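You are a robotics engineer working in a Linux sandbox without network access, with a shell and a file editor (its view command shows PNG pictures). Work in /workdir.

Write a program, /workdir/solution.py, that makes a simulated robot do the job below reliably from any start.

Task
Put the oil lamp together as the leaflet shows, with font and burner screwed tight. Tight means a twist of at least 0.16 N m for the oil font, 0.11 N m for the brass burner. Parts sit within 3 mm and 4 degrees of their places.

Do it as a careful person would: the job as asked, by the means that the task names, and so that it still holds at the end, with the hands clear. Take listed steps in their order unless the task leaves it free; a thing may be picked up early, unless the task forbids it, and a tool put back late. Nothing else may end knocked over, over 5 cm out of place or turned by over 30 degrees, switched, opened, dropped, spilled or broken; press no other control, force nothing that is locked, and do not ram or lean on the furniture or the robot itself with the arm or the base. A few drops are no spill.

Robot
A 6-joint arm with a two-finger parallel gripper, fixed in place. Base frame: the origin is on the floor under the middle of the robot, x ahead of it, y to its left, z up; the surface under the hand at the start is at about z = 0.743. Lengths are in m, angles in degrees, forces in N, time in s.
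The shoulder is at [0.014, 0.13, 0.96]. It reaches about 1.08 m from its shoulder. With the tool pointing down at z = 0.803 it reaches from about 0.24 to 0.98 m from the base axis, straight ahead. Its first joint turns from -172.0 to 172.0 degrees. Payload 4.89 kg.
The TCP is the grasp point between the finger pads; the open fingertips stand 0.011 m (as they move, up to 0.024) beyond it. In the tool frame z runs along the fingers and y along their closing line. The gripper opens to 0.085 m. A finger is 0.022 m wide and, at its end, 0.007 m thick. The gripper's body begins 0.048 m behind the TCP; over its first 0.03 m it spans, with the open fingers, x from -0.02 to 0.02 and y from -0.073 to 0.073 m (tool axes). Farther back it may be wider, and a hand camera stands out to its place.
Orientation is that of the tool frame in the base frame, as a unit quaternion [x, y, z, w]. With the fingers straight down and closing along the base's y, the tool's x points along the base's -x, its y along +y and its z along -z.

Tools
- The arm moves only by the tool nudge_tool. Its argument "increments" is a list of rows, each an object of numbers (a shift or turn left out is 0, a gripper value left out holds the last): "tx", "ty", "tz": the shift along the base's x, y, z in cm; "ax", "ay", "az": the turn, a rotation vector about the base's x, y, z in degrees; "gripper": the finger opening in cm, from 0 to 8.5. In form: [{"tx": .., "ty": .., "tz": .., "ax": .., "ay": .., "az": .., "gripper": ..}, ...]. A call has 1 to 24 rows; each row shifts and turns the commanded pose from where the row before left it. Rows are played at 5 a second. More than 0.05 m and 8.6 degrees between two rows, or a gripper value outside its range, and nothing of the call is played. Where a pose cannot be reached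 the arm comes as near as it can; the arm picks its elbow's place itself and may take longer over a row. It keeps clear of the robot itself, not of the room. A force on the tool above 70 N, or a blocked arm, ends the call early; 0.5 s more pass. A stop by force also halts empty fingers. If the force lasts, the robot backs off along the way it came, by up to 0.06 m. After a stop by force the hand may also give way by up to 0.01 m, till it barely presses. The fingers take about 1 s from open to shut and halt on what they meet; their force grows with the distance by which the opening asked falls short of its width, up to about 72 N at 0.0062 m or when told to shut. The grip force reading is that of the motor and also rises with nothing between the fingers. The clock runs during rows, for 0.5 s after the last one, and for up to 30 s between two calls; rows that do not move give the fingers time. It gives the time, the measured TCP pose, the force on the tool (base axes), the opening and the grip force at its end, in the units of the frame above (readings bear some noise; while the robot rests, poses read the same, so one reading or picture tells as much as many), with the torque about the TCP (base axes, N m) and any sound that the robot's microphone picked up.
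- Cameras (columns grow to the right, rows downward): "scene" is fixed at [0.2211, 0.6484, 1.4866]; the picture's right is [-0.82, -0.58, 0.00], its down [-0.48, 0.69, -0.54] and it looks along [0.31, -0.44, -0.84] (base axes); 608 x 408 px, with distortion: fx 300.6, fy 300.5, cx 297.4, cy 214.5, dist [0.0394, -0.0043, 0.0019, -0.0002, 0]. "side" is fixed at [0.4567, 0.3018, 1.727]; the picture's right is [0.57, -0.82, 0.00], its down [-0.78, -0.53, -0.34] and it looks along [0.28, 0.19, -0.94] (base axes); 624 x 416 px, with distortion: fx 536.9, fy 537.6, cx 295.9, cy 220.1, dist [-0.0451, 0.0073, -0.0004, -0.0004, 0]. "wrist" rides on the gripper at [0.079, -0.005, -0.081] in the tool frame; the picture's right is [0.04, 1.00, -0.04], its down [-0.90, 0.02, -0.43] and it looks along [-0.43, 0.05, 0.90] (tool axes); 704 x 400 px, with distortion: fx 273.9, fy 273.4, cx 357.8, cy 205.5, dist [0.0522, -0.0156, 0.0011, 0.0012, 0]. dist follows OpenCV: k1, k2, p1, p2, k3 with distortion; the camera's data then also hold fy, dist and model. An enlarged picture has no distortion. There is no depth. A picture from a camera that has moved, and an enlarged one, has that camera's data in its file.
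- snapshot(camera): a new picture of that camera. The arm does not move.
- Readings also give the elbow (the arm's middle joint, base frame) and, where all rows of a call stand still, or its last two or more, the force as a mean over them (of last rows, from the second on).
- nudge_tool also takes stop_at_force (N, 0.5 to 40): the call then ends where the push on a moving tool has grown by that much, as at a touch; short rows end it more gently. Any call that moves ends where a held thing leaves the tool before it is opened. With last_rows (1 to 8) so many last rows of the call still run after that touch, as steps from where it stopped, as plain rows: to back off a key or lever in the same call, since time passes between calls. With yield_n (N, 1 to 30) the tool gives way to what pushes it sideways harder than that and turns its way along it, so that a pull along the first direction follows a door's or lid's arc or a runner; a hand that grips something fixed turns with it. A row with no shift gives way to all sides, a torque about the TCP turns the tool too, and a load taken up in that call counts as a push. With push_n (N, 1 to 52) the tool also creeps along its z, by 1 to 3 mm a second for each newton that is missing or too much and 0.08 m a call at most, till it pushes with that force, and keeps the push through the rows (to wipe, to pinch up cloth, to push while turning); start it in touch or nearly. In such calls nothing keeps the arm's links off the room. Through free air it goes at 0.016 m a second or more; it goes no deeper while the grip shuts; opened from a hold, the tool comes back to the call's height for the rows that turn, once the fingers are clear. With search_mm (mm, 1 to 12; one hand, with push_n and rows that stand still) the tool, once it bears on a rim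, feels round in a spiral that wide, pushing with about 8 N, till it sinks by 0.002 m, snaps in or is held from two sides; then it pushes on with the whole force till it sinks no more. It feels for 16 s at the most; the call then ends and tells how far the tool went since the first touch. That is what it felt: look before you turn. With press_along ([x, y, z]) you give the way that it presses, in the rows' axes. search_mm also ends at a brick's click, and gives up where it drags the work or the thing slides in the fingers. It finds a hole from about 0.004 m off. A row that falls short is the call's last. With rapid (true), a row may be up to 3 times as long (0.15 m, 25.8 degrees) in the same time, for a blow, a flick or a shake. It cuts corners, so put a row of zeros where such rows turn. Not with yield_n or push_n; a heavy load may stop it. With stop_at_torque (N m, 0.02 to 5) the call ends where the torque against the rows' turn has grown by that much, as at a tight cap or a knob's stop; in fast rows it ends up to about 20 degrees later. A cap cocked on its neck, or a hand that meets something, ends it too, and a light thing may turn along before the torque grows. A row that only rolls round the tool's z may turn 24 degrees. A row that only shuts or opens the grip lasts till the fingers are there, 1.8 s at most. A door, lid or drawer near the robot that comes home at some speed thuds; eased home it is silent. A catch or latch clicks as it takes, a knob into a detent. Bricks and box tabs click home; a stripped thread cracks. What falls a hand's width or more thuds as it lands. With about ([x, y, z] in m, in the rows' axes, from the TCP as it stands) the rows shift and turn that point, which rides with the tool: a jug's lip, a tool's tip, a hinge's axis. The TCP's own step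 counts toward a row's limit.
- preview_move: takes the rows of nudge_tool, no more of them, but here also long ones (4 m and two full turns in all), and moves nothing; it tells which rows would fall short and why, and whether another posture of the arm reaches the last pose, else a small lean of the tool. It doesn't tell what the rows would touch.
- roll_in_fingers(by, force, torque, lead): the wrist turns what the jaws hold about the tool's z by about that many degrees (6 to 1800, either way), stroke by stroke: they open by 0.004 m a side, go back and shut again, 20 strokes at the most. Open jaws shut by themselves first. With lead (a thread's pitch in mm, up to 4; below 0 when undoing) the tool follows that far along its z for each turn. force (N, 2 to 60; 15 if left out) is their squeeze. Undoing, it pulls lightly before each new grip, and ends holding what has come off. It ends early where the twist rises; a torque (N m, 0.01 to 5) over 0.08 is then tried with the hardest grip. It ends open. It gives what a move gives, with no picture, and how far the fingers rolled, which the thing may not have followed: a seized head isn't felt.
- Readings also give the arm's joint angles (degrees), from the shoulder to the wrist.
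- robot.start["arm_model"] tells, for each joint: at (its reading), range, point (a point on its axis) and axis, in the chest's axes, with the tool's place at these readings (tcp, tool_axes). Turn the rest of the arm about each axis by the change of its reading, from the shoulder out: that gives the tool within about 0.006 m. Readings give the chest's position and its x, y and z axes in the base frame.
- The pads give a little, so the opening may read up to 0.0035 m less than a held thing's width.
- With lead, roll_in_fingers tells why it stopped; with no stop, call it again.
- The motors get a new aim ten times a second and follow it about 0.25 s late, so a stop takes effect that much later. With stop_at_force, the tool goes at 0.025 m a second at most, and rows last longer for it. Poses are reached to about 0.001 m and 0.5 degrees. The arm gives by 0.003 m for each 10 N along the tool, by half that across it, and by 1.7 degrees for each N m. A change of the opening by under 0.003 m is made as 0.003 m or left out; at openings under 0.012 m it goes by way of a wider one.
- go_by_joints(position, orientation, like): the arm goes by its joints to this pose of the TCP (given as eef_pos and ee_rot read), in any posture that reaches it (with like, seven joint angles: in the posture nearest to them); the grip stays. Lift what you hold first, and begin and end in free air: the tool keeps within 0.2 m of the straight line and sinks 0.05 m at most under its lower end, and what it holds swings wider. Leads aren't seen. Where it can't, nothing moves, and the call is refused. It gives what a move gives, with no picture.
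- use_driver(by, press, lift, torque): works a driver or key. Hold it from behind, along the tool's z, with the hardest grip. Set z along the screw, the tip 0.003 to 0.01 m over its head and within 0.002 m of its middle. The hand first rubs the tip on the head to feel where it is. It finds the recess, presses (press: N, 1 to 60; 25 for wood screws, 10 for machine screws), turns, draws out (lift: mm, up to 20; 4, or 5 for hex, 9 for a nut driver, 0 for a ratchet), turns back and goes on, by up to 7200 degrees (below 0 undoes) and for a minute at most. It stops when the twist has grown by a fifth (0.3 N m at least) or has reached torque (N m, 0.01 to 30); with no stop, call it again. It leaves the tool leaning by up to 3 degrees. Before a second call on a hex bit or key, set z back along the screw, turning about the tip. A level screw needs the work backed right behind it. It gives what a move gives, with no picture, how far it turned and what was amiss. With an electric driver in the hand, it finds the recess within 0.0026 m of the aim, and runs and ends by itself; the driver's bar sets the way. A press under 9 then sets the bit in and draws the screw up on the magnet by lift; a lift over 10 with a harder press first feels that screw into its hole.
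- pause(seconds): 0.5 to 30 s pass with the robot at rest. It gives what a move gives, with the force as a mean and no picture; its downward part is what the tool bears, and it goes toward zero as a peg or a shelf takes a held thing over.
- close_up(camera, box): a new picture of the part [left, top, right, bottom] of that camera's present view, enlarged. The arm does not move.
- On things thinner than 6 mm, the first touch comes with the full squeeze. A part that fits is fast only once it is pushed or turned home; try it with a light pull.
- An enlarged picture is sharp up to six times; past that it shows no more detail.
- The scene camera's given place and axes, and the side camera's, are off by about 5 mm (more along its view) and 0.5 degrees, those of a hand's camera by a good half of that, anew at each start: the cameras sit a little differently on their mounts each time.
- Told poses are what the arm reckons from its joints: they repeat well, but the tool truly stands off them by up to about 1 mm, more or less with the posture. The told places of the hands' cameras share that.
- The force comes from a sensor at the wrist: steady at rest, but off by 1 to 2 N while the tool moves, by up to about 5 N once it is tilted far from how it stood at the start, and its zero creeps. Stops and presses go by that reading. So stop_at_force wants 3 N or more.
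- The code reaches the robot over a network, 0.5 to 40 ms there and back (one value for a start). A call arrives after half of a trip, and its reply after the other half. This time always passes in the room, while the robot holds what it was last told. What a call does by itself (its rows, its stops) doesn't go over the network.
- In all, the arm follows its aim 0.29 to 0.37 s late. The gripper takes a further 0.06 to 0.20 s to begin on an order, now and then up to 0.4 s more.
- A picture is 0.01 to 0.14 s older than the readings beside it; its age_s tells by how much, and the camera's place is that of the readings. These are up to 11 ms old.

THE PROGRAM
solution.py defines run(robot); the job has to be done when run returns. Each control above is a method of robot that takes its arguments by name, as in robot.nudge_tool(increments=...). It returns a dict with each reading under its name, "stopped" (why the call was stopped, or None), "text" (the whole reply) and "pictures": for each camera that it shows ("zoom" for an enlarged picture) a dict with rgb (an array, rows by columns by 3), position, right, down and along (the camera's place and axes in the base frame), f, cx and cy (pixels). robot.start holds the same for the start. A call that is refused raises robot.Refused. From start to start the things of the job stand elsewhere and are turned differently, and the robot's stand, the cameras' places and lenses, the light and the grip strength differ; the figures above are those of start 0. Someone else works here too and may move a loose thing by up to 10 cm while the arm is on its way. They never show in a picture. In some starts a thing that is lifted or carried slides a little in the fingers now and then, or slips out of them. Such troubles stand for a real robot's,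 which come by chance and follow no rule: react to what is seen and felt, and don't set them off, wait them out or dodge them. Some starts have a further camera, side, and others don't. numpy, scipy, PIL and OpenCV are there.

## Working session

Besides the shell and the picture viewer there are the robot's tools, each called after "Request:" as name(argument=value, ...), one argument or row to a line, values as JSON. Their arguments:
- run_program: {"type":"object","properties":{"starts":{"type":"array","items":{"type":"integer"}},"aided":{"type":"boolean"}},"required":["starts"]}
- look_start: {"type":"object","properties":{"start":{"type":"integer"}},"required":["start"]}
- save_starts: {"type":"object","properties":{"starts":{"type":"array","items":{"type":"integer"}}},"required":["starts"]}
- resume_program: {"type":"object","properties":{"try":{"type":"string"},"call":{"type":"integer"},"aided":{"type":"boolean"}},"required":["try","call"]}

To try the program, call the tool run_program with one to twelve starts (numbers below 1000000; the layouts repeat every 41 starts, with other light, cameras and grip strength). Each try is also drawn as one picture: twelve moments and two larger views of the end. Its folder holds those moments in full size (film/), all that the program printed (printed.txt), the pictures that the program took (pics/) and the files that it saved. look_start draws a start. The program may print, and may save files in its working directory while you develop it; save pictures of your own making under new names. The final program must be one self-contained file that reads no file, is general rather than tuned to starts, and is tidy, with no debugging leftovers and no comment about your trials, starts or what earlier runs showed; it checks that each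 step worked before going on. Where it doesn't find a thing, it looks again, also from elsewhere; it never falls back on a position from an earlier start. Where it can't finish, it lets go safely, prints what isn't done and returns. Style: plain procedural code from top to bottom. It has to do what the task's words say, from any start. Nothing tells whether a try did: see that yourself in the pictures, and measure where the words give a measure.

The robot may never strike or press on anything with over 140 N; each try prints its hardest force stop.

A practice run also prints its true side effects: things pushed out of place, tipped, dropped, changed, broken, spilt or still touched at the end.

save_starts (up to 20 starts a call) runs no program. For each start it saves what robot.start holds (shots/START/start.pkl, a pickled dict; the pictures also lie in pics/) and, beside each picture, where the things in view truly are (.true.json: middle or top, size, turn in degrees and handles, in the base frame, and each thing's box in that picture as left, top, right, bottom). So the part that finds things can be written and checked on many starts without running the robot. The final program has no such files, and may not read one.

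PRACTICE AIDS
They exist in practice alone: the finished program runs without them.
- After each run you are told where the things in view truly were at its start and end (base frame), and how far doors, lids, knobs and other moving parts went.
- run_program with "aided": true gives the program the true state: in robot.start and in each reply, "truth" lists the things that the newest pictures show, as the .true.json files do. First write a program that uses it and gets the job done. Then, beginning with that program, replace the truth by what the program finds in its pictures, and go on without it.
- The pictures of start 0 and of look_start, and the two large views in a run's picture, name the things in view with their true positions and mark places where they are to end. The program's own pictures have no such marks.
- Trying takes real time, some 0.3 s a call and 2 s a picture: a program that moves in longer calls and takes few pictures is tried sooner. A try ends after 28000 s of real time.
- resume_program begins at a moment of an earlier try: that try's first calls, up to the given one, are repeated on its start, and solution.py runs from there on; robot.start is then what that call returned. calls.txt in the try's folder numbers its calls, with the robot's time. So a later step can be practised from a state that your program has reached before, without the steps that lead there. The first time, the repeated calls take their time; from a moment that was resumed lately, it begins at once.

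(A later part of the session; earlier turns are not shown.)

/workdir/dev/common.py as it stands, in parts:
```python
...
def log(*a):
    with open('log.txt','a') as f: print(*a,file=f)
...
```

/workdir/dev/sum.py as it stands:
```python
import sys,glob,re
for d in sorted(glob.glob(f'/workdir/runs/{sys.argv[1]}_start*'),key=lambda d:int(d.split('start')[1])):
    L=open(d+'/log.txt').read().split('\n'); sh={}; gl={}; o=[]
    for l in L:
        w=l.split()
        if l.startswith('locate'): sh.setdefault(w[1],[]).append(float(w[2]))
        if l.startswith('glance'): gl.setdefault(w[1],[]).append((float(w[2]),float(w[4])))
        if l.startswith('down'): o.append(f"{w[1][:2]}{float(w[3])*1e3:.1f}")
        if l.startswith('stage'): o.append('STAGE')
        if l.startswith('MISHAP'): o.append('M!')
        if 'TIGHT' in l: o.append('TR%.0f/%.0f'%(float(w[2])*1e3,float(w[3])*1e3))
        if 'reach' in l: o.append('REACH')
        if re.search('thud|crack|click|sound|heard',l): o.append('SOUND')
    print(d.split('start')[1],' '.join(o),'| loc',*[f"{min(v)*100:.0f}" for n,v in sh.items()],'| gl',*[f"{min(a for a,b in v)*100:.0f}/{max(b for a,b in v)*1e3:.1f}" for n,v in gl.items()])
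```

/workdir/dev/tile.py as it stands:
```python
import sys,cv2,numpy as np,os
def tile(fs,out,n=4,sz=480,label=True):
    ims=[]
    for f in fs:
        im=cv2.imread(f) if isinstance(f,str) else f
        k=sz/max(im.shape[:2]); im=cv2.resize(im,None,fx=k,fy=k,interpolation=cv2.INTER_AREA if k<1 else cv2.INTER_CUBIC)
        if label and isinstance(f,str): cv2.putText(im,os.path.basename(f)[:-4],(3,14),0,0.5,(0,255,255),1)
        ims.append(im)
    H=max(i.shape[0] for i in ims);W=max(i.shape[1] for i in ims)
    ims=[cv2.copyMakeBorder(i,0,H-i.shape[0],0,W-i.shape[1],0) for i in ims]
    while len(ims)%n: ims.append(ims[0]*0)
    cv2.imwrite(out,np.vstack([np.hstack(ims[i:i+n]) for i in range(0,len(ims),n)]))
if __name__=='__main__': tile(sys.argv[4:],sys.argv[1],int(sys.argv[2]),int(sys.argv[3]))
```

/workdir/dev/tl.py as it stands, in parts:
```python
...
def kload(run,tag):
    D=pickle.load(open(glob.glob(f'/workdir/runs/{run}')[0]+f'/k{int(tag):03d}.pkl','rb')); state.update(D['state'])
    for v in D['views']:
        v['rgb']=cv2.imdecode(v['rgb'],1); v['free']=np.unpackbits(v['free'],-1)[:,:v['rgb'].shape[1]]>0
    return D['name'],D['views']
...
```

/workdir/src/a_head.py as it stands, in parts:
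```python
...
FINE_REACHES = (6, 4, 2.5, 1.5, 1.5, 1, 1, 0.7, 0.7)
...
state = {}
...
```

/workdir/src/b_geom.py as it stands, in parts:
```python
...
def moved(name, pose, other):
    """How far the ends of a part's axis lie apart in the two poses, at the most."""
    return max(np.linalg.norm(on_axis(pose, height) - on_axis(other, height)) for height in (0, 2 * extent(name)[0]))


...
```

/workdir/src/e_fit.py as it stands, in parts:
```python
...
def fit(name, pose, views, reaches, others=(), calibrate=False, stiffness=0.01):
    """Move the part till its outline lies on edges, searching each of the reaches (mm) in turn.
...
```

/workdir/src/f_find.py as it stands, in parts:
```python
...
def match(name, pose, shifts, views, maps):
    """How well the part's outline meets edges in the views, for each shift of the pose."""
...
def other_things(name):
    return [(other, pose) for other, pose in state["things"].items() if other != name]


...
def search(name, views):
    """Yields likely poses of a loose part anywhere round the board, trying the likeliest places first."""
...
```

Request:
run_program(
  starts=[28,20,37,9,14,16,22,24,27],
  aided=false,
)

```text
start 28: the program ran to its end; ended at 1311 s after 543 calls; force stops 0; side effects: none; picture: runs/018_start28/film.png
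truly, at the start (base frame, m): lamp foot middle [0.66, 0.376, 0.77], turned 88.0 degrees; copper flame dome middle [0.916, 0.424, 0.755], turned 177.0 degrees; glass chimney middle [0.813, 0.244, 0.808], turned 77.0 degrees; tulip shade middle [0.789, 0.534, 0.784], turned 31.0 degrees; oil font middle [0.546, 0.547, 0.779], turned -51.0 degrees; brass burner middle [0.793, 0.354, 0.766], turned -175.0 degrees
truly, at the end (base frame, m): lamp foot middle [0.66, 0.376, 0.77], turned 86.0 degrees; copper flame dome middle [0.661, 0.376, 0.872], turned -159.0 degrees; glass chimney middle [0.661, 0.377, 0.922], turned 89.0 degrees; tulip shade middle [0.783, 0.553, 0.784], turned 32.0 degrees; oil font middle [0.66, 0.376, 0.814], turned 162.0 degrees; brass burner middle [0.663, 0.375, 0.848], turned 60.0 degrees; lamp parts board middle [0.724, 0.449, 0.759], turned -54.0 degrees; oil lamp leaflet middle [0.915, 0.712, 0.872], turned -50.0 degrees
Stopped, since the fingers did not close on the font as planned
Stopped, since the move was stopped in row 7: the held thing left the tool
Stopped, since the move was stopped in row 7: the held thing left the tool
Stopped, since the fingers did not close on the shade as planned
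Stopped, since the fingers did not close on the shade as planned
Stopped, since the fingers did not close on the shade as planned
Stopped, since the fingers did not close on the shade as planned
Stopped, since the fingers did not close on the shade as planned
Stopped, since the fingers did not close on the shade as planned
Stopped, since the fingers did not close on the shade as planned
Not done: shade

start 20: the program ran to its end; ended at 875 s after 350 calls; force stops 0; side effects: none; picture: runs/018_start20/film.png
truly, at the start (base frame, m): lamp foot middle [0.631, 0.508, 0.776], turned -68.0 degrees; copper flame dome middle [0.683, 0.247, 0.764], turned -4.0 degrees; glass chimney middle [0.934, 0.544, 0.768], turned -56.0 degrees; tulip shade middle [0.61, 0.698, 0.79], turned -84.0 degrees; oil font middle [0.504, 0.615, 0.785], turned -175.0 degrees; brass burner middle [0.509, 0.429, 0.768], turned -2.0 degrees
truly, at the end (base frame, m): lamp foot middle [0.631, 0.51, 0.776], turned -73.0 degrees; copper flame dome middle [0.632, 0.509, 0.879], turned 19.0 degrees; glass chimney middle [0.631, 0.509, 0.929], turned -75.0 degrees; tulip shade middle [0.631, 0.509, 0.905], turned -92.0 degrees; oil font middle [0.631, 0.51, 0.821], turned -39.0 degrees; brass burner middle [0.632, 0.512, 0.854], turned 167.0 degrees; lamp parts board middle [0.647, 0.505, 0.765], turned -56.0 degrees
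Stopped, since the font is not where it was
The lamp is put together.

start 37: the program ran to its end; ended at 633 s after 264 calls; force stops 0; side effects: none; picture: runs/018_start37/film.png
truly, at the start (base frame, m): lamp foot middle [0.668, 0.389, 0.766], turned 84.0 degrees; copper flame dome middle [0.95, 0.436, 0.754], turned 15.0 degrees; glass chimney middle [0.847, 0.392, 0.804], turned -48.0 degrees; tulip shade middle [0.723, 0.525, 0.78], turned -121.0 degrees; oil font middle [0.535, 0.562, 0.775], turned -108.0 degrees; brass burner middle [0.828, 0.264, 0.773], turned 163.0 degrees
truly, at the end (base frame, m): lamp foot middle [0.668, 0.389, 0.766], turned 64.0 degrees; copper flame dome middle [0.668, 0.39, 0.868], turned -10.0 degrees; glass chimney middle [0.668, 0.389, 0.918], turned -48.0 degrees; tulip shade middle [0.668, 0.39, 0.894], turned -131.0 degrees; oil font middle [0.668, 0.389, 0.81], turned -61.0 degrees; brass burner middle [0.665, 0.39, 0.844], turned -115.0 degrees; lamp parts board middle [0.751, 0.47, 0.755], turned -42.0 degrees
truly, parts that move: brown gift box left front ear turns from 90 (shut) to 0 (open) degrees: -0 at the start, -0 to -0 on the way, -0 at the end; brown gift box front wall turns from 90 (shut) to 0 (open) degrees: -0 at the start, -0 to -0 on the way, -0 at the end
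The lamp is put together.

start 9: the program ran to its end; ended at 624 s after 259 calls; force stops 0; side effects: none; picture: runs/018_start9/film.png
truly, at the start (base frame, m): lamp foot middle [0.54, 0.49, 0.772], turned 48.0 degrees; copper flame dome middle [0.8, 0.437, 0.761], turned 136.0 degrees; glass chimney middle [0.6, 0.388, 0.809], turned -140.0 degrees; tulip shade middle [0.671, 0.634, 0.786], turned -143.0 degrees; oil font middle [0.369, 0.587, 0.775], turned 130.0 degrees; brass burner middle [0.647, 0.297, 0.779], turned -130.0 degrees
truly, at the end (base frame, m): lamp foot middle [0.541, 0.49, 0.772], turned 47.0 degrees; copper flame dome middle [0.541, 0.49, 0.871], turned 145.0 degrees; glass chimney middle [0.541, 0.491, 0.919], turned -127.0 degrees; tulip shade middle [0.54, 0.491, 0.896], turned -172.0 degrees; oil font middle [0.541, 0.49, 0.815], turned -67.0 degrees; brass burner middle [0.543, 0.489, 0.847], turned 71.0 degrees; lamp parts board middle [0.615, 0.545, 0.762], turned -55.0 degrees
truly, parts that move: brown gift box left front ear turns from 90 (shut) to 0 (open) degrees: -0 at the start, -0 to -0 on the way, -0 at the end; brown gift box front wall turns from 90 (shut) to 0 (open) degrees: -0 at the start, -0 to -0 on the way, -0 at the end; brown gift box right front ear turns from 90 (shut) to 0 (open) degrees: -0 at the start, -0 to -0 on the way, -0 at the end
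The lamp is put together.

start 14: the program ran to its end; ended at 603 s after 247 calls; force stops 0; side effects: none; picture: runs/018_start14/film.png
truly, at the start (base frame, m): lamp foot middle [0.597, 0.603, 0.767], turned -27.0 degrees; copper flame dome middle [0.741, 0.399, 0.756], turned -48.0 degrees; glass chimney middle [0.619, 0.445, 0.805], turned -9.0 degrees; tulip shade middle [0.491, 0.782, 0.781], turned 161.0 degrees; oil font middle [0.382, 0.59, 0.769], turned 25.0 degrees; brass burner middle [0.508, 0.534, 0.775], turned -111.0 degrees
truly, at the end (base frame, m): lamp foot middle [0.597, 0.602, 0.767], turned -39.0 degrees; copper flame dome middle [0.597, 0.602, 0.87], turned -18.0 degrees; glass chimney middle [0.597, 0.602, 0.92], turned 0.0 degrees; tulip shade middle [0.597, 0.601, 0.896], turned 131.0 degrees; oil font middle [0.597, 0.602, 0.812], turned 104.0 degrees; brass burner middle [0.596, 0.599, 0.845], turned -18.0 degrees; lamp parts board middle [0.604, 0.593, 0.757], turned -43.0 degrees
The lamp is put together.

start 16: the program ran to its end; ended at 726 s after 308 calls; force stops 0; side effects: none; picture: runs/018_start16/film.png
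truly, at the start (base frame, m): lamp foot middle [0.474, 0.733, 0.762], turned -125.0 degrees; copper flame dome middle [0.607, 0.745, 0.75], turned 122.0 degrees; glass chimney middle [0.428, 0.632, 0.799], turned 122.0 degrees; tulip shade middle [0.403, 0.864, 0.776], turned 69.0 degrees; oil font middle [0.286, 0.759, 0.771], turned -40.0 degrees; brass burner middle [0.632, 0.542, 0.769], turned 26.0 degrees
truly, at the end (base frame, m): lamp foot middle [0.474, 0.733, 0.762], turned -128.0 degrees; copper flame dome middle [0.474, 0.733, 0.863], turned 101.0 degrees; glass chimney middle [0.475, 0.733, 0.912], turned 122.0 degrees; tulip shade middle [0.474, 0.733, 0.889], turned 9.0 degrees; oil font middle [0.474, 0.733, 0.806], turned -138.0 degrees; brass burner middle [0.477, 0.733, 0.839], turned 91.0 degrees; lamp parts board middle [0.477, 0.717, 0.751], turned -35.0 degrees; oil lamp leaflet middle [0.498, 1.04, 0.864], turned -31.0 degrees
Stopped, since the burner is not where it was
The lamp is put together.

start 22: the program ran to its end; ended at 701 s after 272 calls; force stops 0; side effects: none; picture: runs/018_start22/film.png
truly, at the start (base frame, m): lamp foot middle [0.611, 0.643, 0.774], turned -44.0 degrees; copper flame dome middle [0.78, 0.648, 0.762], turned -155.0 degrees; glass chimney middle [0.53, 0.567, 0.812], turned -171.0 degrees; tulip shade middle [0.462, 0.849, 0.788], turned -65.0 degrees; oil font middle [0.459, 0.636, 0.783], turned -25.0 degrees; brass burner middle [0.69, 0.449, 0.781], turned 107.0 degrees; lamp parts board middle [0.613, 0.642, 0.763], turned -36.0 degrees
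truly, at the end (base frame, m): lamp foot middle [0.611, 0.643, 0.774], turned -46.0 degrees; copper flame dome middle [0.611, 0.644, 0.877], turned -145.0 degrees; glass chimney middle [0.611, 0.643, 0.928], turned -171.0 degrees; tulip shade middle [0.612, 0.644, 0.904], turned -82.0 degrees; oil font middle [0.611, 0.643, 0.819], turned 76.0 degrees; brass burner middle [0.609, 0.645, 0.852], turned -133.0 degrees; lamp parts board middle [0.613, 0.643, 0.763], turned -36.0 degrees; oil lamp leaflet middle [0.71, 0.954, 0.875], turned -36.0 degrees
The lamp is put together.

start 24: the program ran to its end; ended at 647 s after 258 calls; force stops 0; side effects: none; picture: runs/018_start24/film.png
truly, at the start (base frame, m): lamp foot middle [0.374, 0.588, 0.766], turned -52.0 degrees; copper flame dome middle [0.465, 0.581, 0.755], turned -82.0 degrees; glass chimney middle [0.641, 0.622, 0.803], turned 129.0 degrees; tulip shade middle [0.474, 0.746, 0.78], turned 158.0 degrees; oil font middle [0.207, 0.591, 0.769], turned -3.0 degrees; brass burner middle [0.508, 0.455, 0.773], turned 26.0 degrees
truly, at the end (base frame, m): lamp foot middle [0.375, 0.588, 0.766], turned -56.0 degrees; copper flame dome middle [0.375, 0.588, 0.866], turned -72.0 degrees; glass chimney middle [0.375, 0.587, 0.914], turned 139.0 degrees; tulip shade middle [0.374, 0.587, 0.891], turned 138.0 degrees; oil font middle [0.375, 0.588, 0.809], turned 108.0 degrees; brass burner middle [0.376, 0.59, 0.842], turned 151.0 degrees; lamp parts board middle [0.455, 0.638, 0.755], turned -37.0 degrees
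The lamp is put together.

start 27: the program ran to its end; ended at 617 s after 262 calls; force stops 0; side effects: none; picture: runs/018_start27/film.png
truly, at the start (base frame, m): lamp foot middle [0.611, 0.54, 0.775], turned 82.0 degrees; copper flame dome middle [0.791, 0.53, 0.764], turned 111.0 degrees; glass chimney middle [0.659, 0.626, 0.813], turned 132.0 degrees; tulip shade middle [0.62, 0.805, 0.789], turned 75.0 degrees; oil font middle [0.449, 0.594, 0.778], turned -52.0 degrees; brass burner middle [0.715, 0.47, 0.783], turned -13.0 degrees
truly, at the end (base frame, m): lamp foot middle [0.612, 0.541, 0.775], turned 76.0 degrees; copper flame dome middle [0.612, 0.54, 0.878], turned 105.0 degrees; glass chimney middle [0.611, 0.54, 0.928], turned 136.0 degrees; tulip shade middle [0.611, 0.541, 0.904], turned 15.0 degrees; oil font middle [0.612, 0.541, 0.82], turned -16.0 degrees; brass burner middle [0.614, 0.539, 0.853], turned 58.0 degrees; lamp parts board middle [0.661, 0.652, 0.765], turned -40.0 degrees
The lamp is put together.
```

```bash
cd /workdir && python3 dev/sum.py 018; grep -n -B7 'MISHAP the fingers' runs/018_start28/log.txt | cut -c1-230 | head -60
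```

```text
9 fo-0.7 bu1.5 do-5.0 ch3.4 sh-0.6 | loc 56 61 68 86 48 | gl 74/0.7 61/3.6 90/0.8 58/6.5 71/2.1
14 fo-0.8 bu-0.2 do-4.6 ch-0.6 sh-0.8 | loc 60 62 65 87 47 | gl 72/1.0 62/3.8 90/1.1 57/1.0 68/1.7
16 fo0.3 M! bu1.8 do-6.3 ch0.2 sh-0.1 | loc 61 69 3 79 38 | gl 72/0.4 1/0.9 91/0.9 58/1.0 73/2.0
20 M! fo-0.1 bu-0.1 do-4.8 STAGE ch-4.0 ch-0.3 sh-0.6 | loc 59 8 61 84 41 54 | gl 11/2.0 61/2.2 91/1.0 37/1.7 70/1.5
22 fo-0.3 bu0.0 do-4.1 ch-0.3 sh4.1 | loc 50 61 57 26 37 | gl 69/4.2 57/1.0 89/2.1 57/0.6 61/1.7
24 fo6.0 bu-0.3 do-7.4 ch-0.7 sh2.4 | loc 54 55 55 78 43 | gl 65/2.4 54/0.8 85/0.8 45/0.7 60/2.5
27 fo-0.0 bu0.2 do-5.2 ch-0.7 sh-0.6 | loc 60 68 61 69 48 | gl 72/0.9 62/1.9 91/1.0 63/0.9 74/1.6
28 M! fo0.8 M! bu1.5 do-5.7 M! ch0.0 M! M! M! M! M! M! M! | loc 53 6 56 37 43 59 | gl 75/0.8 56/0.8 91/1.3 55/0.7 66/0.7
37 fo0.2 bu0.2 do-1.8 ch-0.2 sh-0.4 | loc 59 66 59 81 42 | gl 72/1.3 60/1.4 92/1.9 54/1.0 67/1.1
60-    15 {} t215 c99 p[0.5467 0.5468 0.8706] F[ 0.1 -0.1  0.6] T[0.02 0.   0.01] w0.0532 g0.0 j6 1.1 
61-glance font 0.76 moved 0.0002 [ 0.0015 -0.0018 -1.      0.0003  0.0007  0.1226] k010
62-    11 {'stop_at_force': 8} t220 c101 p[0.5457 0.547  0.8262] F[-0.2 -0.3  0. ] T[ 0.04 -0.04  0.01] w0.0532 g0.0 j6 1.1 
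63-    3 {} t221 c101 p[0.5456 0.5471 0.8251] F[-0.2  0.   0.5] T[ 0.02 -0.04  0.01] w0.0532 g0.1 j6 0.5 
64-    3 {} t222 c101 p[0.5456 0.5472 0.8252] F[-0.4 -0.3  0. ] T[ 0.05 -0.07  0.  ] w0.0532 g0.1 j6 1.1 
65-    3 {} t223 c101 p[0.5469 0.5469 0.8261] F[-0.1 -0.1  0.1] T[ 0.01 -0.04  0.  ] w0.0532 g0.1 j6 1.0 
66-    2 {} t225 c101 p[0.5468 0.547  0.8261] F[ 0.   0.  -0.3] T[-0.02  0.    0.  ] w0.0000 g36.1 j6 0.8 
67:MISHAP the fingers did not close on the font as planned k011
--
374-over seat shade [204.   50.4] -118.2 0.2
375-plan shade 4 ('pitch 26 lean 26 roll 1', (0.004, 0.02)) k059
376-    2 {} t1002 c306 p[0.6427 0.3245 1.0596] F[-0.4 -0.9  0.2] T[ 0.1  -0.03  0.02] w0.0200 g0.0 j6 -67.9 
377-    17 {} t1006 c306 p[0.8101 0.4676 0.8688] F[-0.6 -0.8  0. ] T[ 0.09 -0.07  0.  ] w0.0200 g0.1 j6 -0.6 
378-glance shade 0.71 moved 0.0006 [-0.0001  0.4322 -0.9018  0.0008  0.01    0.1388] k060
379-    11 {'stop_at_force': 8} t1012 c308 p[0.8046 0.4852 0.8286] F[-0.8 -0.9 -0.2] T[ 0.12 -0.08 -0.02] w0.0200 g0.1 j6 0.7 
380-    2 {} t1013 c308 p[0.8046 0.4852 0.8282] F[-0.9 -0.9 -0.3] T[ 0.06 -0.12 -0.02] w0.0015 g39.3 j6 0.7 
381:MISHAP the fingers did not close on the shade as planned k061
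--
397-    14 {} t1054 c319 p[0.8095 0.4677 0.8693] F[ 0.1 -0.4 -0.1] T[0.05 0.03 0.04] w0.0200 g0.0 j6 -0.8 
398-glance shade 0.71 moved 0.0007 [-0.0019  0.4418 -0.8971  0.0005  0.0095  0.1395] k065
399-    12 {'stop_at_force': 8} t1059 c321 p[0.8033 0.4868 0.8285] F[-0.8 -0.7 -0.5] T[ 0.11 -0.08 -0.01] w0.0200 g0.1 j6 0.7 
400-    3 {} t1060 c321 p[0.8033 0.4869 0.8285] F[-0.5 -0.7 -0.8] T[ 0.12 -0.05  0.  ] w0.0200 g0.1 j6 1.3 
401-    3 {} t1062 c321 p[0.8043 0.4874 0.8292] F[-0.3 -0.6 -0.2] T[ 0.09 -0.02  0.  ] w0.0200 g0.0 j6 0.8 
402-    3 {} t1063 c321 p[0.8045 0.487  0.8281] F[-0.5 -0.4 -0.2] T[ 0.06 -0.04  0.01] w0.0200 g0.1 j6 0.7 
403-    2 {} t1065 c321 p[0.8045 0.4871 0.8278] F[-0.7 -0.7 -0.1] T[ 0.04 -0.11 -0.02] w0.0015 g39.5 j6 0.7 
404:MISHAP the fingers did not close on the shade as planned k066
--
420-    14 {} t1104 c332 p[0.8089 0.4688 0.8697] F[-0.3 -0.4 -0.3] T[ 0.07 -0.02  0.01] w0.0200 g0.0 j6 -0.5 
421-glance shade 0.7 moved 0.0003 [-0.003   0.4411 -0.8975  0.0003  0.0101  0.1402] k070
422-    12 {'stop_at_force': 8} t1110 c335 p[0.8036 0.4894 0.828 ] F[-0.7 -0.4  0.2] T[ 0.03 -0.09 -0.01] w0.0200 g0.0 j6 0.5 
423-    3 {} t1111 c335 p[0.8038 0.4885 0.8294] F[-0.8 -0.3 -0.1] T[ 0.04 -0.09 -0.02] w0.0200 g0.0 j6 1.1 
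424-    3 {} t1112 c335 p[0.8039 0.4884 0.8283] F[-0.6 -0.3 -0.2] T[ 0.04 -0.06  0.  ] w0.0200 g0.1 j6 1.0 
425-    3 {} t1113 c335 p[0.8031 0.4888 0.8285] F[-0.3 -0.4 -0.3] T[ 0.07 -0.02  0.01] w0.0200 g0.0 j6 0.5 
426-    2 {} t1115 c335 p[0.8031 0.489  0.8282] F[-0.1  0.  -0.3] T[-0.06 -0.02  0.02] w0.0015 g39.5 j6 0.7 
427:MISHAP the fingers did not close on the shade as planned k071
--
440-over seat shade [206.1  55.4] -118.2 0.2
441-plan shade 4 ('pitch 26 lean 26 roll 1', (0.004, 0.02)) k074
442-    2 {} t1152 c346 p[0.7743 0.4835 0.9217] F[-0.2 -0.5  0.1] T[ 0.04 -0.02  0.01] w0.0200 g0.0 j6 -61.9 
443-    14 {} t1155 c346 p[0.8084 0.4716 0.8687] F[ 0.  -0.2  0.4] T[ 0.   -0.01  0.03] w0.0200 g0.0 j6 -0.5 
444-glance shade 0.69 moved 0.0005 [-0.0019  0.4375 -0.8992 -0.0001  0.0099  0.139 ] k075
445-    11 {'stop_at_force': 8} t1160 c349 p[0.8029 0.4906 0.829 ] F[-0.2 -0.2 -0.2] T[ 0.03 -0.02  0.01] w0.0200 g0.0 j6 1.5 
446-    2 {} t1162 c349 p[0.8028 0.4906 0.8286] F[ 0.2 -0.2 -0.1] T[-0.02  0.    0.04] w0.0013 g38.7 j6 1.5 
447:MISHAP the fingers did not close on the shade as planned k076
--
461-plan shade 4 ('pitch 26 lean 26 roll 1', (0.004, 0.02)) k079
462-    2 {} t1199 c360 p[0.7747 0.4857 0.9211] F[-0.6 -0.4  0.2] T[ 0.02 -0.08 -0.02] w0.0200 g0.0 j6 -61.6 
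463-    14 {} t1203 c361 p[0.8064 0.4765 0.8689] F[-0.6 -1.   0.2] T[ 0.12 -0.09 -0.02] w0.0200 g0.1 j6 -0.2 
464-glance shade 0.66 moved 0.0003 [-0.0002  0.4414 -0.8973 -0.0004  0.0095  0.1391] k080
465-    11 {'stop_at_force': 8} t1208 c363 p[0.8009 0.4953 0.8285] F[-0.6 -0.5  0.2] T[ 0.04 -0.09 -0.01] w0.0200 g0.1 j6 1.4 
466-    3 {} t1209 c363 p[0.8009 0.4953 0.8285] F[-0.4 -0.6  0.1] T[ 0.04 -0.06  0.01] w0.0200 g0.0 j6 1.2 
467-    2 {} t1211 c363 p[0.8012 0.4964 0.8281] F[-0.1 -0.3 -0.1] T[-0.02 -0.02  0.02] w0.0015 g38.9 j6 1.3 
468:MISHAP the fingers did not close on the shade as planned k081
--
481-over seat shade [208.6  63.1] -118.0 0.2
482-plan shade 4 ('pitch 26 lean 26 roll 2', (0.004, 0.02)) k084
483-    2 {} t1247 c375 p[0.7725 0.491  0.9218] F[ 0.3 -0.5  0.8] T[0.01 0.04 0.05] w0.0200 g0.1 j6 -61.5 
484-    14 {} t1251 c375 p[0.807  0.4791 0.8692] F[-0.3  0.   0. ] T[-0.01 -0.04  0.01] w0.0200 g0.0 j6 0.1 
485-glance shade 0.68 moved 0.0004 [ 0.0008  0.4379 -0.899   0.0008  0.01    0.1395] k085
486-    12 {'stop_at_force': 8} t1256 c377 p[0.8004 0.498  0.8289] F[-0.9 -0.6  0.2] T[ 0.06 -0.12 -0.02] w0.0200 g0.1 j6 1.6 
```

View /workdir/runs/018_start28/film.png

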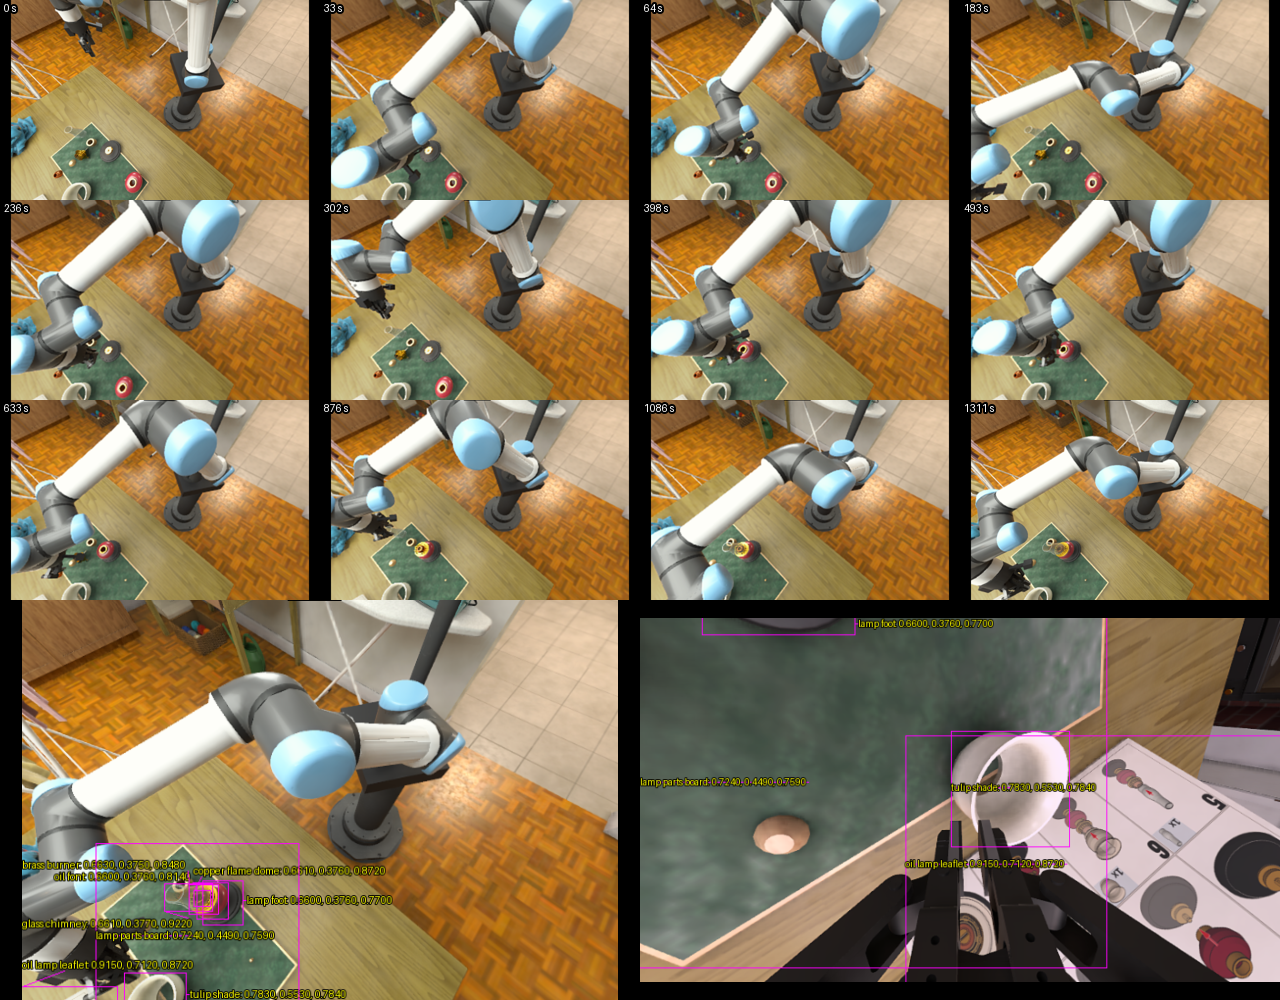

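```bash
cd /workdir && for d in runs/01[5-8]_start*; do echo -n "${d#runs/0}: "; grep -oE 'w0\.00[0-5][0-9] g[0-9.]+' $d/log.txt | cut -c2-7 | sort | uniq | sed -n '1p;$p' | tr '\n' ' '; echo -n ' | '; done; echo; grep -A6 -B3 'down shade' runs/018_start22/log.txt | cut -c1-330;  grep -A3 -B3 'down font' runs/018_start24/log.txt | cut -c1-330; grep -B2 -A3 'MISHAP the move' runs/018_start28/log.txt | cut -c1-250
```

```text
15_start0: 0.0040 0.0040  | 15_start1: 0.0000 0.0020  | 15_start11:  | 15_start2: 0.0039 0.0039  | 15_start21: 0.0040 0.0040  | 15_start26:  | 15_start3:  | 15_start4: 0.0000 0.0000  | 15_start5:  | 15_start9:  | 16_start11:  | 16_start13: 0.0036 0.0040  | 16_start20: 0.0032 0.0032  | 16_start26: 0.0040 0.0040  | 16_start28:  | 16_start3: 0.0036 0.0039  | 16_start37:  | 16_start4: 0.0012 0.0027  | 16_start5: 0.0038 0.0038  | 16_start6: 0.0032 0.0032  | 16_start7: 0.0000 0.0036  | 16_start8: 0.0021 0.0021  | 17_start10: 0.0000 0.0024  | 17_start11: 0.0016 0.0023  | 17_start12: 0.0039 0.0039  | 17_start14:  | 17_start15: 0.0000 0.0032  | 17_start16:  | 17_start17: 0.0036 0.0036  | 17_start18: 0.0016 0.0019  | 17_start19: 0.0025 0.0025  | 17_start20:  | 17_start28: 0.0000 0.0000  | 17_start37:  | 18_start14: 0.0040 0.0040  | 18_start16: 0.0039 0.0039  | 18_start20: 0.0027 0.0027  | 18_start22: 0.0015 0.0030  | 18_start24: 0.0040 0.0040  | 18_start27: 0.0040 0.0040  | 18_start28: 0.0000 0.0015  | 18_start37: 0.0029 0.0029  | 18_start9: 0.0027 0.0027  | 
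    2 {'stop_at_force': 5} t664 c183 p[0.6342 0.5984 0.96  ] F[ 0.9  0.2 -2.1] T[-0.09  0.07  0.09] w0.0015 g61.5 j6 3.3 
    23 {'stop_at_force': 5} t668 c183 p[0.635  0.5983 0.9513] F[ 0.8  0.2 -0.1] T[-0.02  0.11  0.06] w0.0015 g61.6 j6 3.1 stopped in row 13: the force on the tool changed by as much as was asked; the commanded pose now lies on the row's line, as far along as the tool got
glance shade 0.72 moved 0.0014 [ 0.0354  0.4108 -0.9111 -0.0022  0.0127  0.0951] k038
down shade 0 0.0041 [0.0014 0.0013]
    5 {'push_n': 6, 'search_mm': 3, 'press_along': [0, 0, -1]} t687 c186 p[0.6336 0.5988 0.9473] F[-1.3 -3.3  6.1] T[-0.2   0.34  0.31] w0.0015 g61.6 j6 5.9 the tool went since the first touch: [-0.0016, 0.0007, -0.0041]
    2 {} t689 c186 p[0.6335 0.5987 0.9473] F[ 0.8  0.3 -0.5] T[0.02 0.11 0.08] w0.0106 g0.1 j6 5.9 
    8 {} t692 c186 p[0.6432 0.5839 0.9846] F[ 0.9  0.4 -1.1] T[0.03 0.14 0.06] w0.0106 g0.0 j6 4.2 
    11 {} t694 c186 p[0.5696 0.6316 1.0705] F[ 0.5 -0.8 -0.2] T[0.17 0.04 0.03] w0.0106 g0.0 j6 44.7 
    8 {} t697 c186 p[0.6291 0.594  1.0661] F[ 0.3  0.3 -0.2] T[-0.01  0.04  0.04] w0.0106 g0.0 j6 54.9 
    19 {} t701 c186 p[0.6281 0.5701 1.0572] F[ 0.5 -0.3 -0.1] T[0.06 0.03 0.06] w0.0106 g0.1 j6 -56.7 
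    3 {'stop_at_force': 5} t220 c91 p[0.373  0.5859 0.8696] F[-0.3 -1.  -1.6] T[ 0.13 -0.04  0.01] w0.0353 g65.7 j6 3.0 
    22 {'stop_at_force': 5} t222 c91 p[0.373  0.586  0.8641] F[-1.  -0.6 -1.7] T[ 0.09 -0.14  0.01] w0.0353 g65.5 j6 3.0 stopped in row 10: the force on the tool changed by as much as was asked; the commanded pose now lies on the row's line, as far along as the tool got
glance font 0.71 moved 0.0004 [-0.0108  0.0089 -0.9999 -0.0012 -0.0006  0.0779] k012
down font 0 0.0060 [0.0003 0.0004]
    5 {'push_n': 6, 'search_mm': 3, 'press_along': [0, 0, -1]} t228 c93 p[0.3736 0.5858 0.8576] F[-0.8 -0.5 -1.7] T[ 0.14 -0.09  0.  ] w0.0353 g66.0 j6 3.0 the tool went since the first touch: [0.0002, -0.0004, -0.0064] stopped in row 5: it sank and bears again, or is held from two sides; the commanded po
    2 {} t229 c93 p[0.3736 0.5858 0.8576] F[-0.1 -0.9  0.1] T[ 0.14 -0.02  0.01] w0.0449 g0.0 j6 3.0 
    8 {} t232 c93 p[0.3732 0.5856 0.9027] F[-0.8 -0.9 -0.1] T[ 0.15 -0.11 -0.01] w0.0449 g0.1 j6 3.0 
    2 {} t523 c175 p[0.8096 0.3806 0.797 ] F[-0.9 -0.3  0.9] T[ 0.1  -0.13  0.03] w0.0500 g43.7 j6 -23.6 
    7 {} t525 c175 p[0.8096 0.3804 0.8319] F[-0.5  0.   0.1] T[ 0.03 -0.1   0.01] w0.0288 g1.7 j6 -23.5 stopped in row 7: the held thing left the tool; the commanded pose is now the measured one
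MISHAP the move was stopped in row 7: the held thing left the tool k028
    5 {} t527 c175 p[0.8096 0.3804 0.8319] F[-0.2 -0.3  0. ] T[ 0.07 -0.06  0.01] w0.0000 g36.4 j6 -23.5 
    2 {} t528 c175 p[0.8097 0.3804 0.8319] F[-0.6 -0.2  0.1] T[ 0.05 -0.1   0.02] w0.0099 g0.0 j6 -23.5 
    14 {} t532 c175 p[0.6522 0.3846 0.9339] F[-0.3 -1.4  0.2] T[ 0.22 -0.05  0.03] w0.0099 g0.0 j6 35.4 
--
    2 {} t876 c271 p[0.8134 0.2443 0.865 ] F[-0.6 -0.6 -0.4] T[ 0.1  -0.05  0.02] w0.0360 g45.7 j6 1.4 
    7 {} t878 c271 p[0.8133 0.2442 0.9   ] F[-0.4 -0.5 -0.5] T[ 0.1  -0.07 -0.01] w0.0015 g1.4 j6 1.4 stopped in row 7: the held thing left the tool; the commanded pose is now the measured one
MISHAP the move was stopped in row 7: the held thing left the tool k049
    5 {} t880 c271 p[0.8133 0.2442 0.8998] F[ 0.  -0.9 -0.5] T[ 0.14 -0.01 -0.01] w0.0000 g37.1 j6 1.4 
    2 {} t881 c271 p[0.8133 0.2442 0.8998] F[-0.3 -0.5 -0.3] T[ 0.08 -0.05  0.  ] w0.0099 g0.1 j6 1.4 
    11 {} t884 c271 p[0.6524 0.3844 0.9929] F[-0.3 -0.8 -0.7] T[ 0.11 -0.09  0.03] w0.0099 g0.1 j6 35.6 
```

```bash
cd /workdir && cat > dev/tw.py <<'EOF'
import sys,glob,re
for d in sorted(glob.glob(f'/workdir/runs/{sys.argv[1]}_start*')):
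    L=[l for l in open(d+'/log.txt').read().split('\n')]; o=[]
    def T(l): return float(re.search(r'T\[(.*?)\]',l).group(1).split()[2])
    for i,l in enumerate(L[:-2]):
        if re.match(r"    5 \{'push_n': \d+\}",l) and 'push_n' not in L[i+1]:
            o.append('%sN %.2f-%.2f/%.2f'%(re.search(r"'push_n': (\d+)",l).group(1),T(l),T(L[i+1]),T(L[i+2])))
    print(d.split('/')[-1],' | '.join(o))
EOF
python3 dev/tw.py '01[78]'; grep -n "push_n" runs/018_start37/log.txt | cut -c1-210 | head -30
```

```text
017_start10 8N 1.05--0.01/-0.01 | 7N 0.89-0.00/-0.02
017_start11 9N 0.56--0.01/-0.01 | 8N 0.34--0.01/-0.01
017_start12 8N 0.38-0.00/-0.03 | 8N 0.47--0.02/-0.04
017_start14 
017_start15 8N 0.52-0.00/0.00 | 8N 0.53-0.01/-0.02
017_start16 
017_start17 10N 0.31-0.00/-0.02 | 8N 0.42-0.00/0.00
017_start18 9N 0.63-0.03/0.01 | 8N 0.60-0.03/0.02
017_start19 8N 1.00-0.00/-0.01 | 8N 1.02-0.00/-0.01
017_start20 8N 0.65-0.01/0.00 | 9N 0.72-0.02/0.00
017_start28 7N 0.32-0.00/-0.01 | 8N 0.50--0.01/0.01
017_start37 
018_start14 8N 0.62-0.02/0.00 | 7N 0.47-0.01/0.00
018_start16 9N 0.85--0.01/-0.02 | 7N 0.38-0.01/-0.02
018_start20 8N 0.67-0.01/0.00 | 9N 0.73-0.03/0.00
018_start22 8N 0.48-0.04/0.01 | 7N 0.62-0.05/0.02
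018_start24 8N 0.85-0.00/0.01 | 7N 0.51--0.01/0.00
018_start27 8N 0.58--0.02/-0.03 | 8N 0.56--0.02/-0.02
018_start28 7N 0.42-0.01/0.00 | 9N 0.58-0.00/-0.02
018_start37 8N 0.53--0.01/0.00 | 8N 0.57--0.02/-0.02
018_start9 8N 0.41--0.03/-0.01 | 10N 0.58--0.01/-0.03
80:    24 {'push_n': 4, 'stop_at_torque': 0.1} t263 c133 p[0.6683 0.3893 0.8595] F[-0.4  0.4  3.5] T[-0.08 -0.02  0.02] w0.0364 g58.1 j6 139.9 
85:    24 {'push_n': 4, 'stop_at_torque': 0.1} t277 c133 p[0.6682 0.3891 0.8593] F[-0.6  0.2  4.7] T[-0.12  0.02  0.03] w0.0364 g60.8 j6 140.3 
91:    24 {'push_n': 4, 'stop_at_torque': 0.1} t292 c133 p[0.6681 0.3892 0.8588] F[-0.1  0.4  3. ] T[-0.11 -0.05  0.03] w0.0359 g61.3 j6 140.1 
96:    24 {'push_n': 4, 'stop_at_torque': 0.1} t303 c133 p[0.6679 0.3896 0.8598] F[-0.2 -0.1  0.5] T[-0.05  0.   -0.14] w0.0359 g60.7 j6 -76.5 stopped in row 9: the torque grew by the amount asked; the commande
102:    5 {'push_n': 6} t314 c133 p[0.6682 0.3891 0.8596] F[-1.4  0.   6.5] T[-0.13  0.03  0.16] w0.0369 g60.6 j6 -155.9 
103:    5 {'push_n': 7} t316 c133 p[0.6682 0.3891 0.8596] F[-1.7 -0.7  8.3] T[-0.08  0.07  0.16] w0.0369 g61.0 j6 -151.4 
104:    5 {'push_n': 8} t317 c133 p[0.6685 0.3893 0.8596] F[-1.5 -0.8  8.5] T[-0.08  0.04  0.53] w0.0369 g61.0 j6 -147.5 
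143:    24 {'push_n': 4, 'stop_at_torque': 0.1} t407 c155 p[0.668  0.389  0.8869] F[ 0.9 -3.4  3.1] T[-0.17  0.02  0.  ] w0.0507 g58.5 j6 140.4 
150:    24 {'push_n': 4, 'stop_at_torque': 0.1} t424 c155 p[0.6683 0.3894 0.8869] F[-0.6  0.8  3.4] T[-0.02 -0.06  0.  ] w0.0499 g58.8 j6 140.1 
157:    24 {'push_n': 4, 'stop_at_torque': 0.1} t441 c155 p[0.6679 0.389  0.8876] F[-0.4  2.   4.9] T[-0.04 -0.06 -0.01] w0.0491 g57.9 j6 140.0 
163:    24 {'push_n': 4, 'stop_at_torque': 0.1} t453 c155 p[0.6684 0.3892 0.8879] F[-1.1  0.4  0.9] T[-0.03 -0.17 -0.13] w0.0491 g58.8 j6 -66.6 stopped in row 10: the torque grew by the amount asked; the comman
170:    5 {'push_n': 6} t466 c155 p[0.6688 0.3891 0.8882] F[-1.6 -0.4  6.3] T[-0.09 -0.01  0.09] w0.0484 g58.1 j6 -155.9 
171:    5 {'push_n': 7} t467 c155 p[0.6688 0.3891 0.8882] F[-0.9  0.1  6.7] T[-0.15  0.05  0.17] w0.0484 g58.0 j6 -151.4 
172:    5 {'push_n': 8} t469 c155 p[0.6686 0.3893 0.8882] F[-1.5 -0.8  8.5] T[-0.09  0.1   0.57] w0.0484 g58.2 j6 -147.7 
```

```bash
cd /workdir && grep -n 'locate dome' runs/018_start28/log.txt runs/018_start22/log.txt | cut -c1-150; cat > /tmp/c.py <<'EOF'
exec(open('/workdir/dev/tl.py').read())
for d in sorted(glob.glob('/workdir/runs/018_start*')):
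    L=[l for l in open(d+'/log.txt') if l.startswith('locate')]; o=[]
    for top,names in ('chimney',['dome']),('shade',['chimney']),('dome',['burner']),('burner',['font']),('font',['foot']):
        l=[l for l in L if l.split()[1]==top and float(l.split('[')[1].split(']')[0].split()[2])>(0.8 if top=='font' else .83)]
        if not l: continue
        _,views=kload(os.path.basename(d),l[-1].split()[-1][1:])
        for n in names:
            p,s=fit(n,state['things'][n],views,FINE_REACHES[3:],other_things(n)); o.append('%s %.2f %.1f'%(n,s,moved(n,p,state['things'][n])*1e3))
    print(d[-7:],*o,sep=' | ')
EOF
timeout 500 python3 /tmp/c.py
```

```text
runs/018_start28/log.txt:46:locate dome 0.37 [0.8556 0.3879 0.7494] tilt 12.2 moved 0.0028 3 k006
runs/018_start28/log.txt:51:locate dome 0.79 [0.9163 0.4239 0.756 ] tilt 17.9 moved 0.0028 3 k007
runs/018_start28/log.txt:86:locate dome 0.84 [0.9162 0.4239 0.7561] tilt 17.7 moved 0.0002 3 k015
runs/018_start28/log.txt:192:locate dome 0.86 [0.9163 0.4238 0.7563] tilt 17.6 moved 0.0003 3 k030
runs/018_start28/log.txt:309:locate dome 0.81 [0.6611 0.3761 0.8738] tilt 0.3 moved 0.0004 3 k046
runs/018_start28/log.txt:326:locate dome 0.8 [0.6611 0.3761 0.8739] tilt 0.5 moved 0.0001 3 k050
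runs/018_start22/log.txt:45:locate dome 0.35 [0.7562 0.6231 0.7521] tilt 11.8 moved 0.0026 3 k006
runs/018_start22/log.txt:50:locate dome 0.42 [0.5641 0.1404 0.7492] tilt 102.0 moved 0.0128 3 k007
runs/018_start22/log.txt:55:locate dome 0.26 [0.5941 0.1087 0.7641] tilt 83.4 moved 0.0063 3 k008
runs/018_start22/log.txt:60:locate dome 0.86 [0.7793 0.6494 0.7619] tilt 0.2 moved 0.0093 3 k009
runs/018_start22/log.txt:207:locate dome 0.79 [0.6109 0.6441 0.8779] tilt 0.4 moved 0.0006 3 k028
start14 | dome 0.79 0.4 | chimney 0.55 0.4 | burner 0.68 0.5 | font 0.59 1.1 | foot 0.60 0.8
start16 | dome 0.66 0.3 | chimney 0.50 0.3 | burner 0.66 0.4 | font 0.65 0.7 | foot 0.52 1.4
start20 | dome 0.78 0.4 | chimney 0.52 0.7 | burner 0.69 0.5 | font 0.57 1.7 | foot 0.53 1.1
start22 | dome 0.73 0.5 | chimney 0.51 1.0 | burner 0.63 0.3 | font 0.58 1.0 | foot 0.53 0.8
start24 | dome 0.54 0.2 | chimney 0.46 0.8 | burner 0.62 0.4 | font 0.60 0.6 | foot 0.46 1.8
start27 | dome 0.75 0.7 | chimney 0.49 0.2 | burner 0.60 0.8 | font 0.72 0.9 | foot 0.56 0.4
start28 | dome 0.61 0.4 | burner 0.67 0.3 | font 0.70 0.5 | foot 0.54 0.8
start37 | dome 0.71 0.3 | chimney 0.51 0.2 | burner 0.65 0.3 | font 0.67 0.6 | foot 0.49 0.5
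_start9 | dome 0.75 0.2 | chimney 0.52 0.3 | burner 0.70 0.3 | font 0.71 0.9 | foot 0.58 0.9
```

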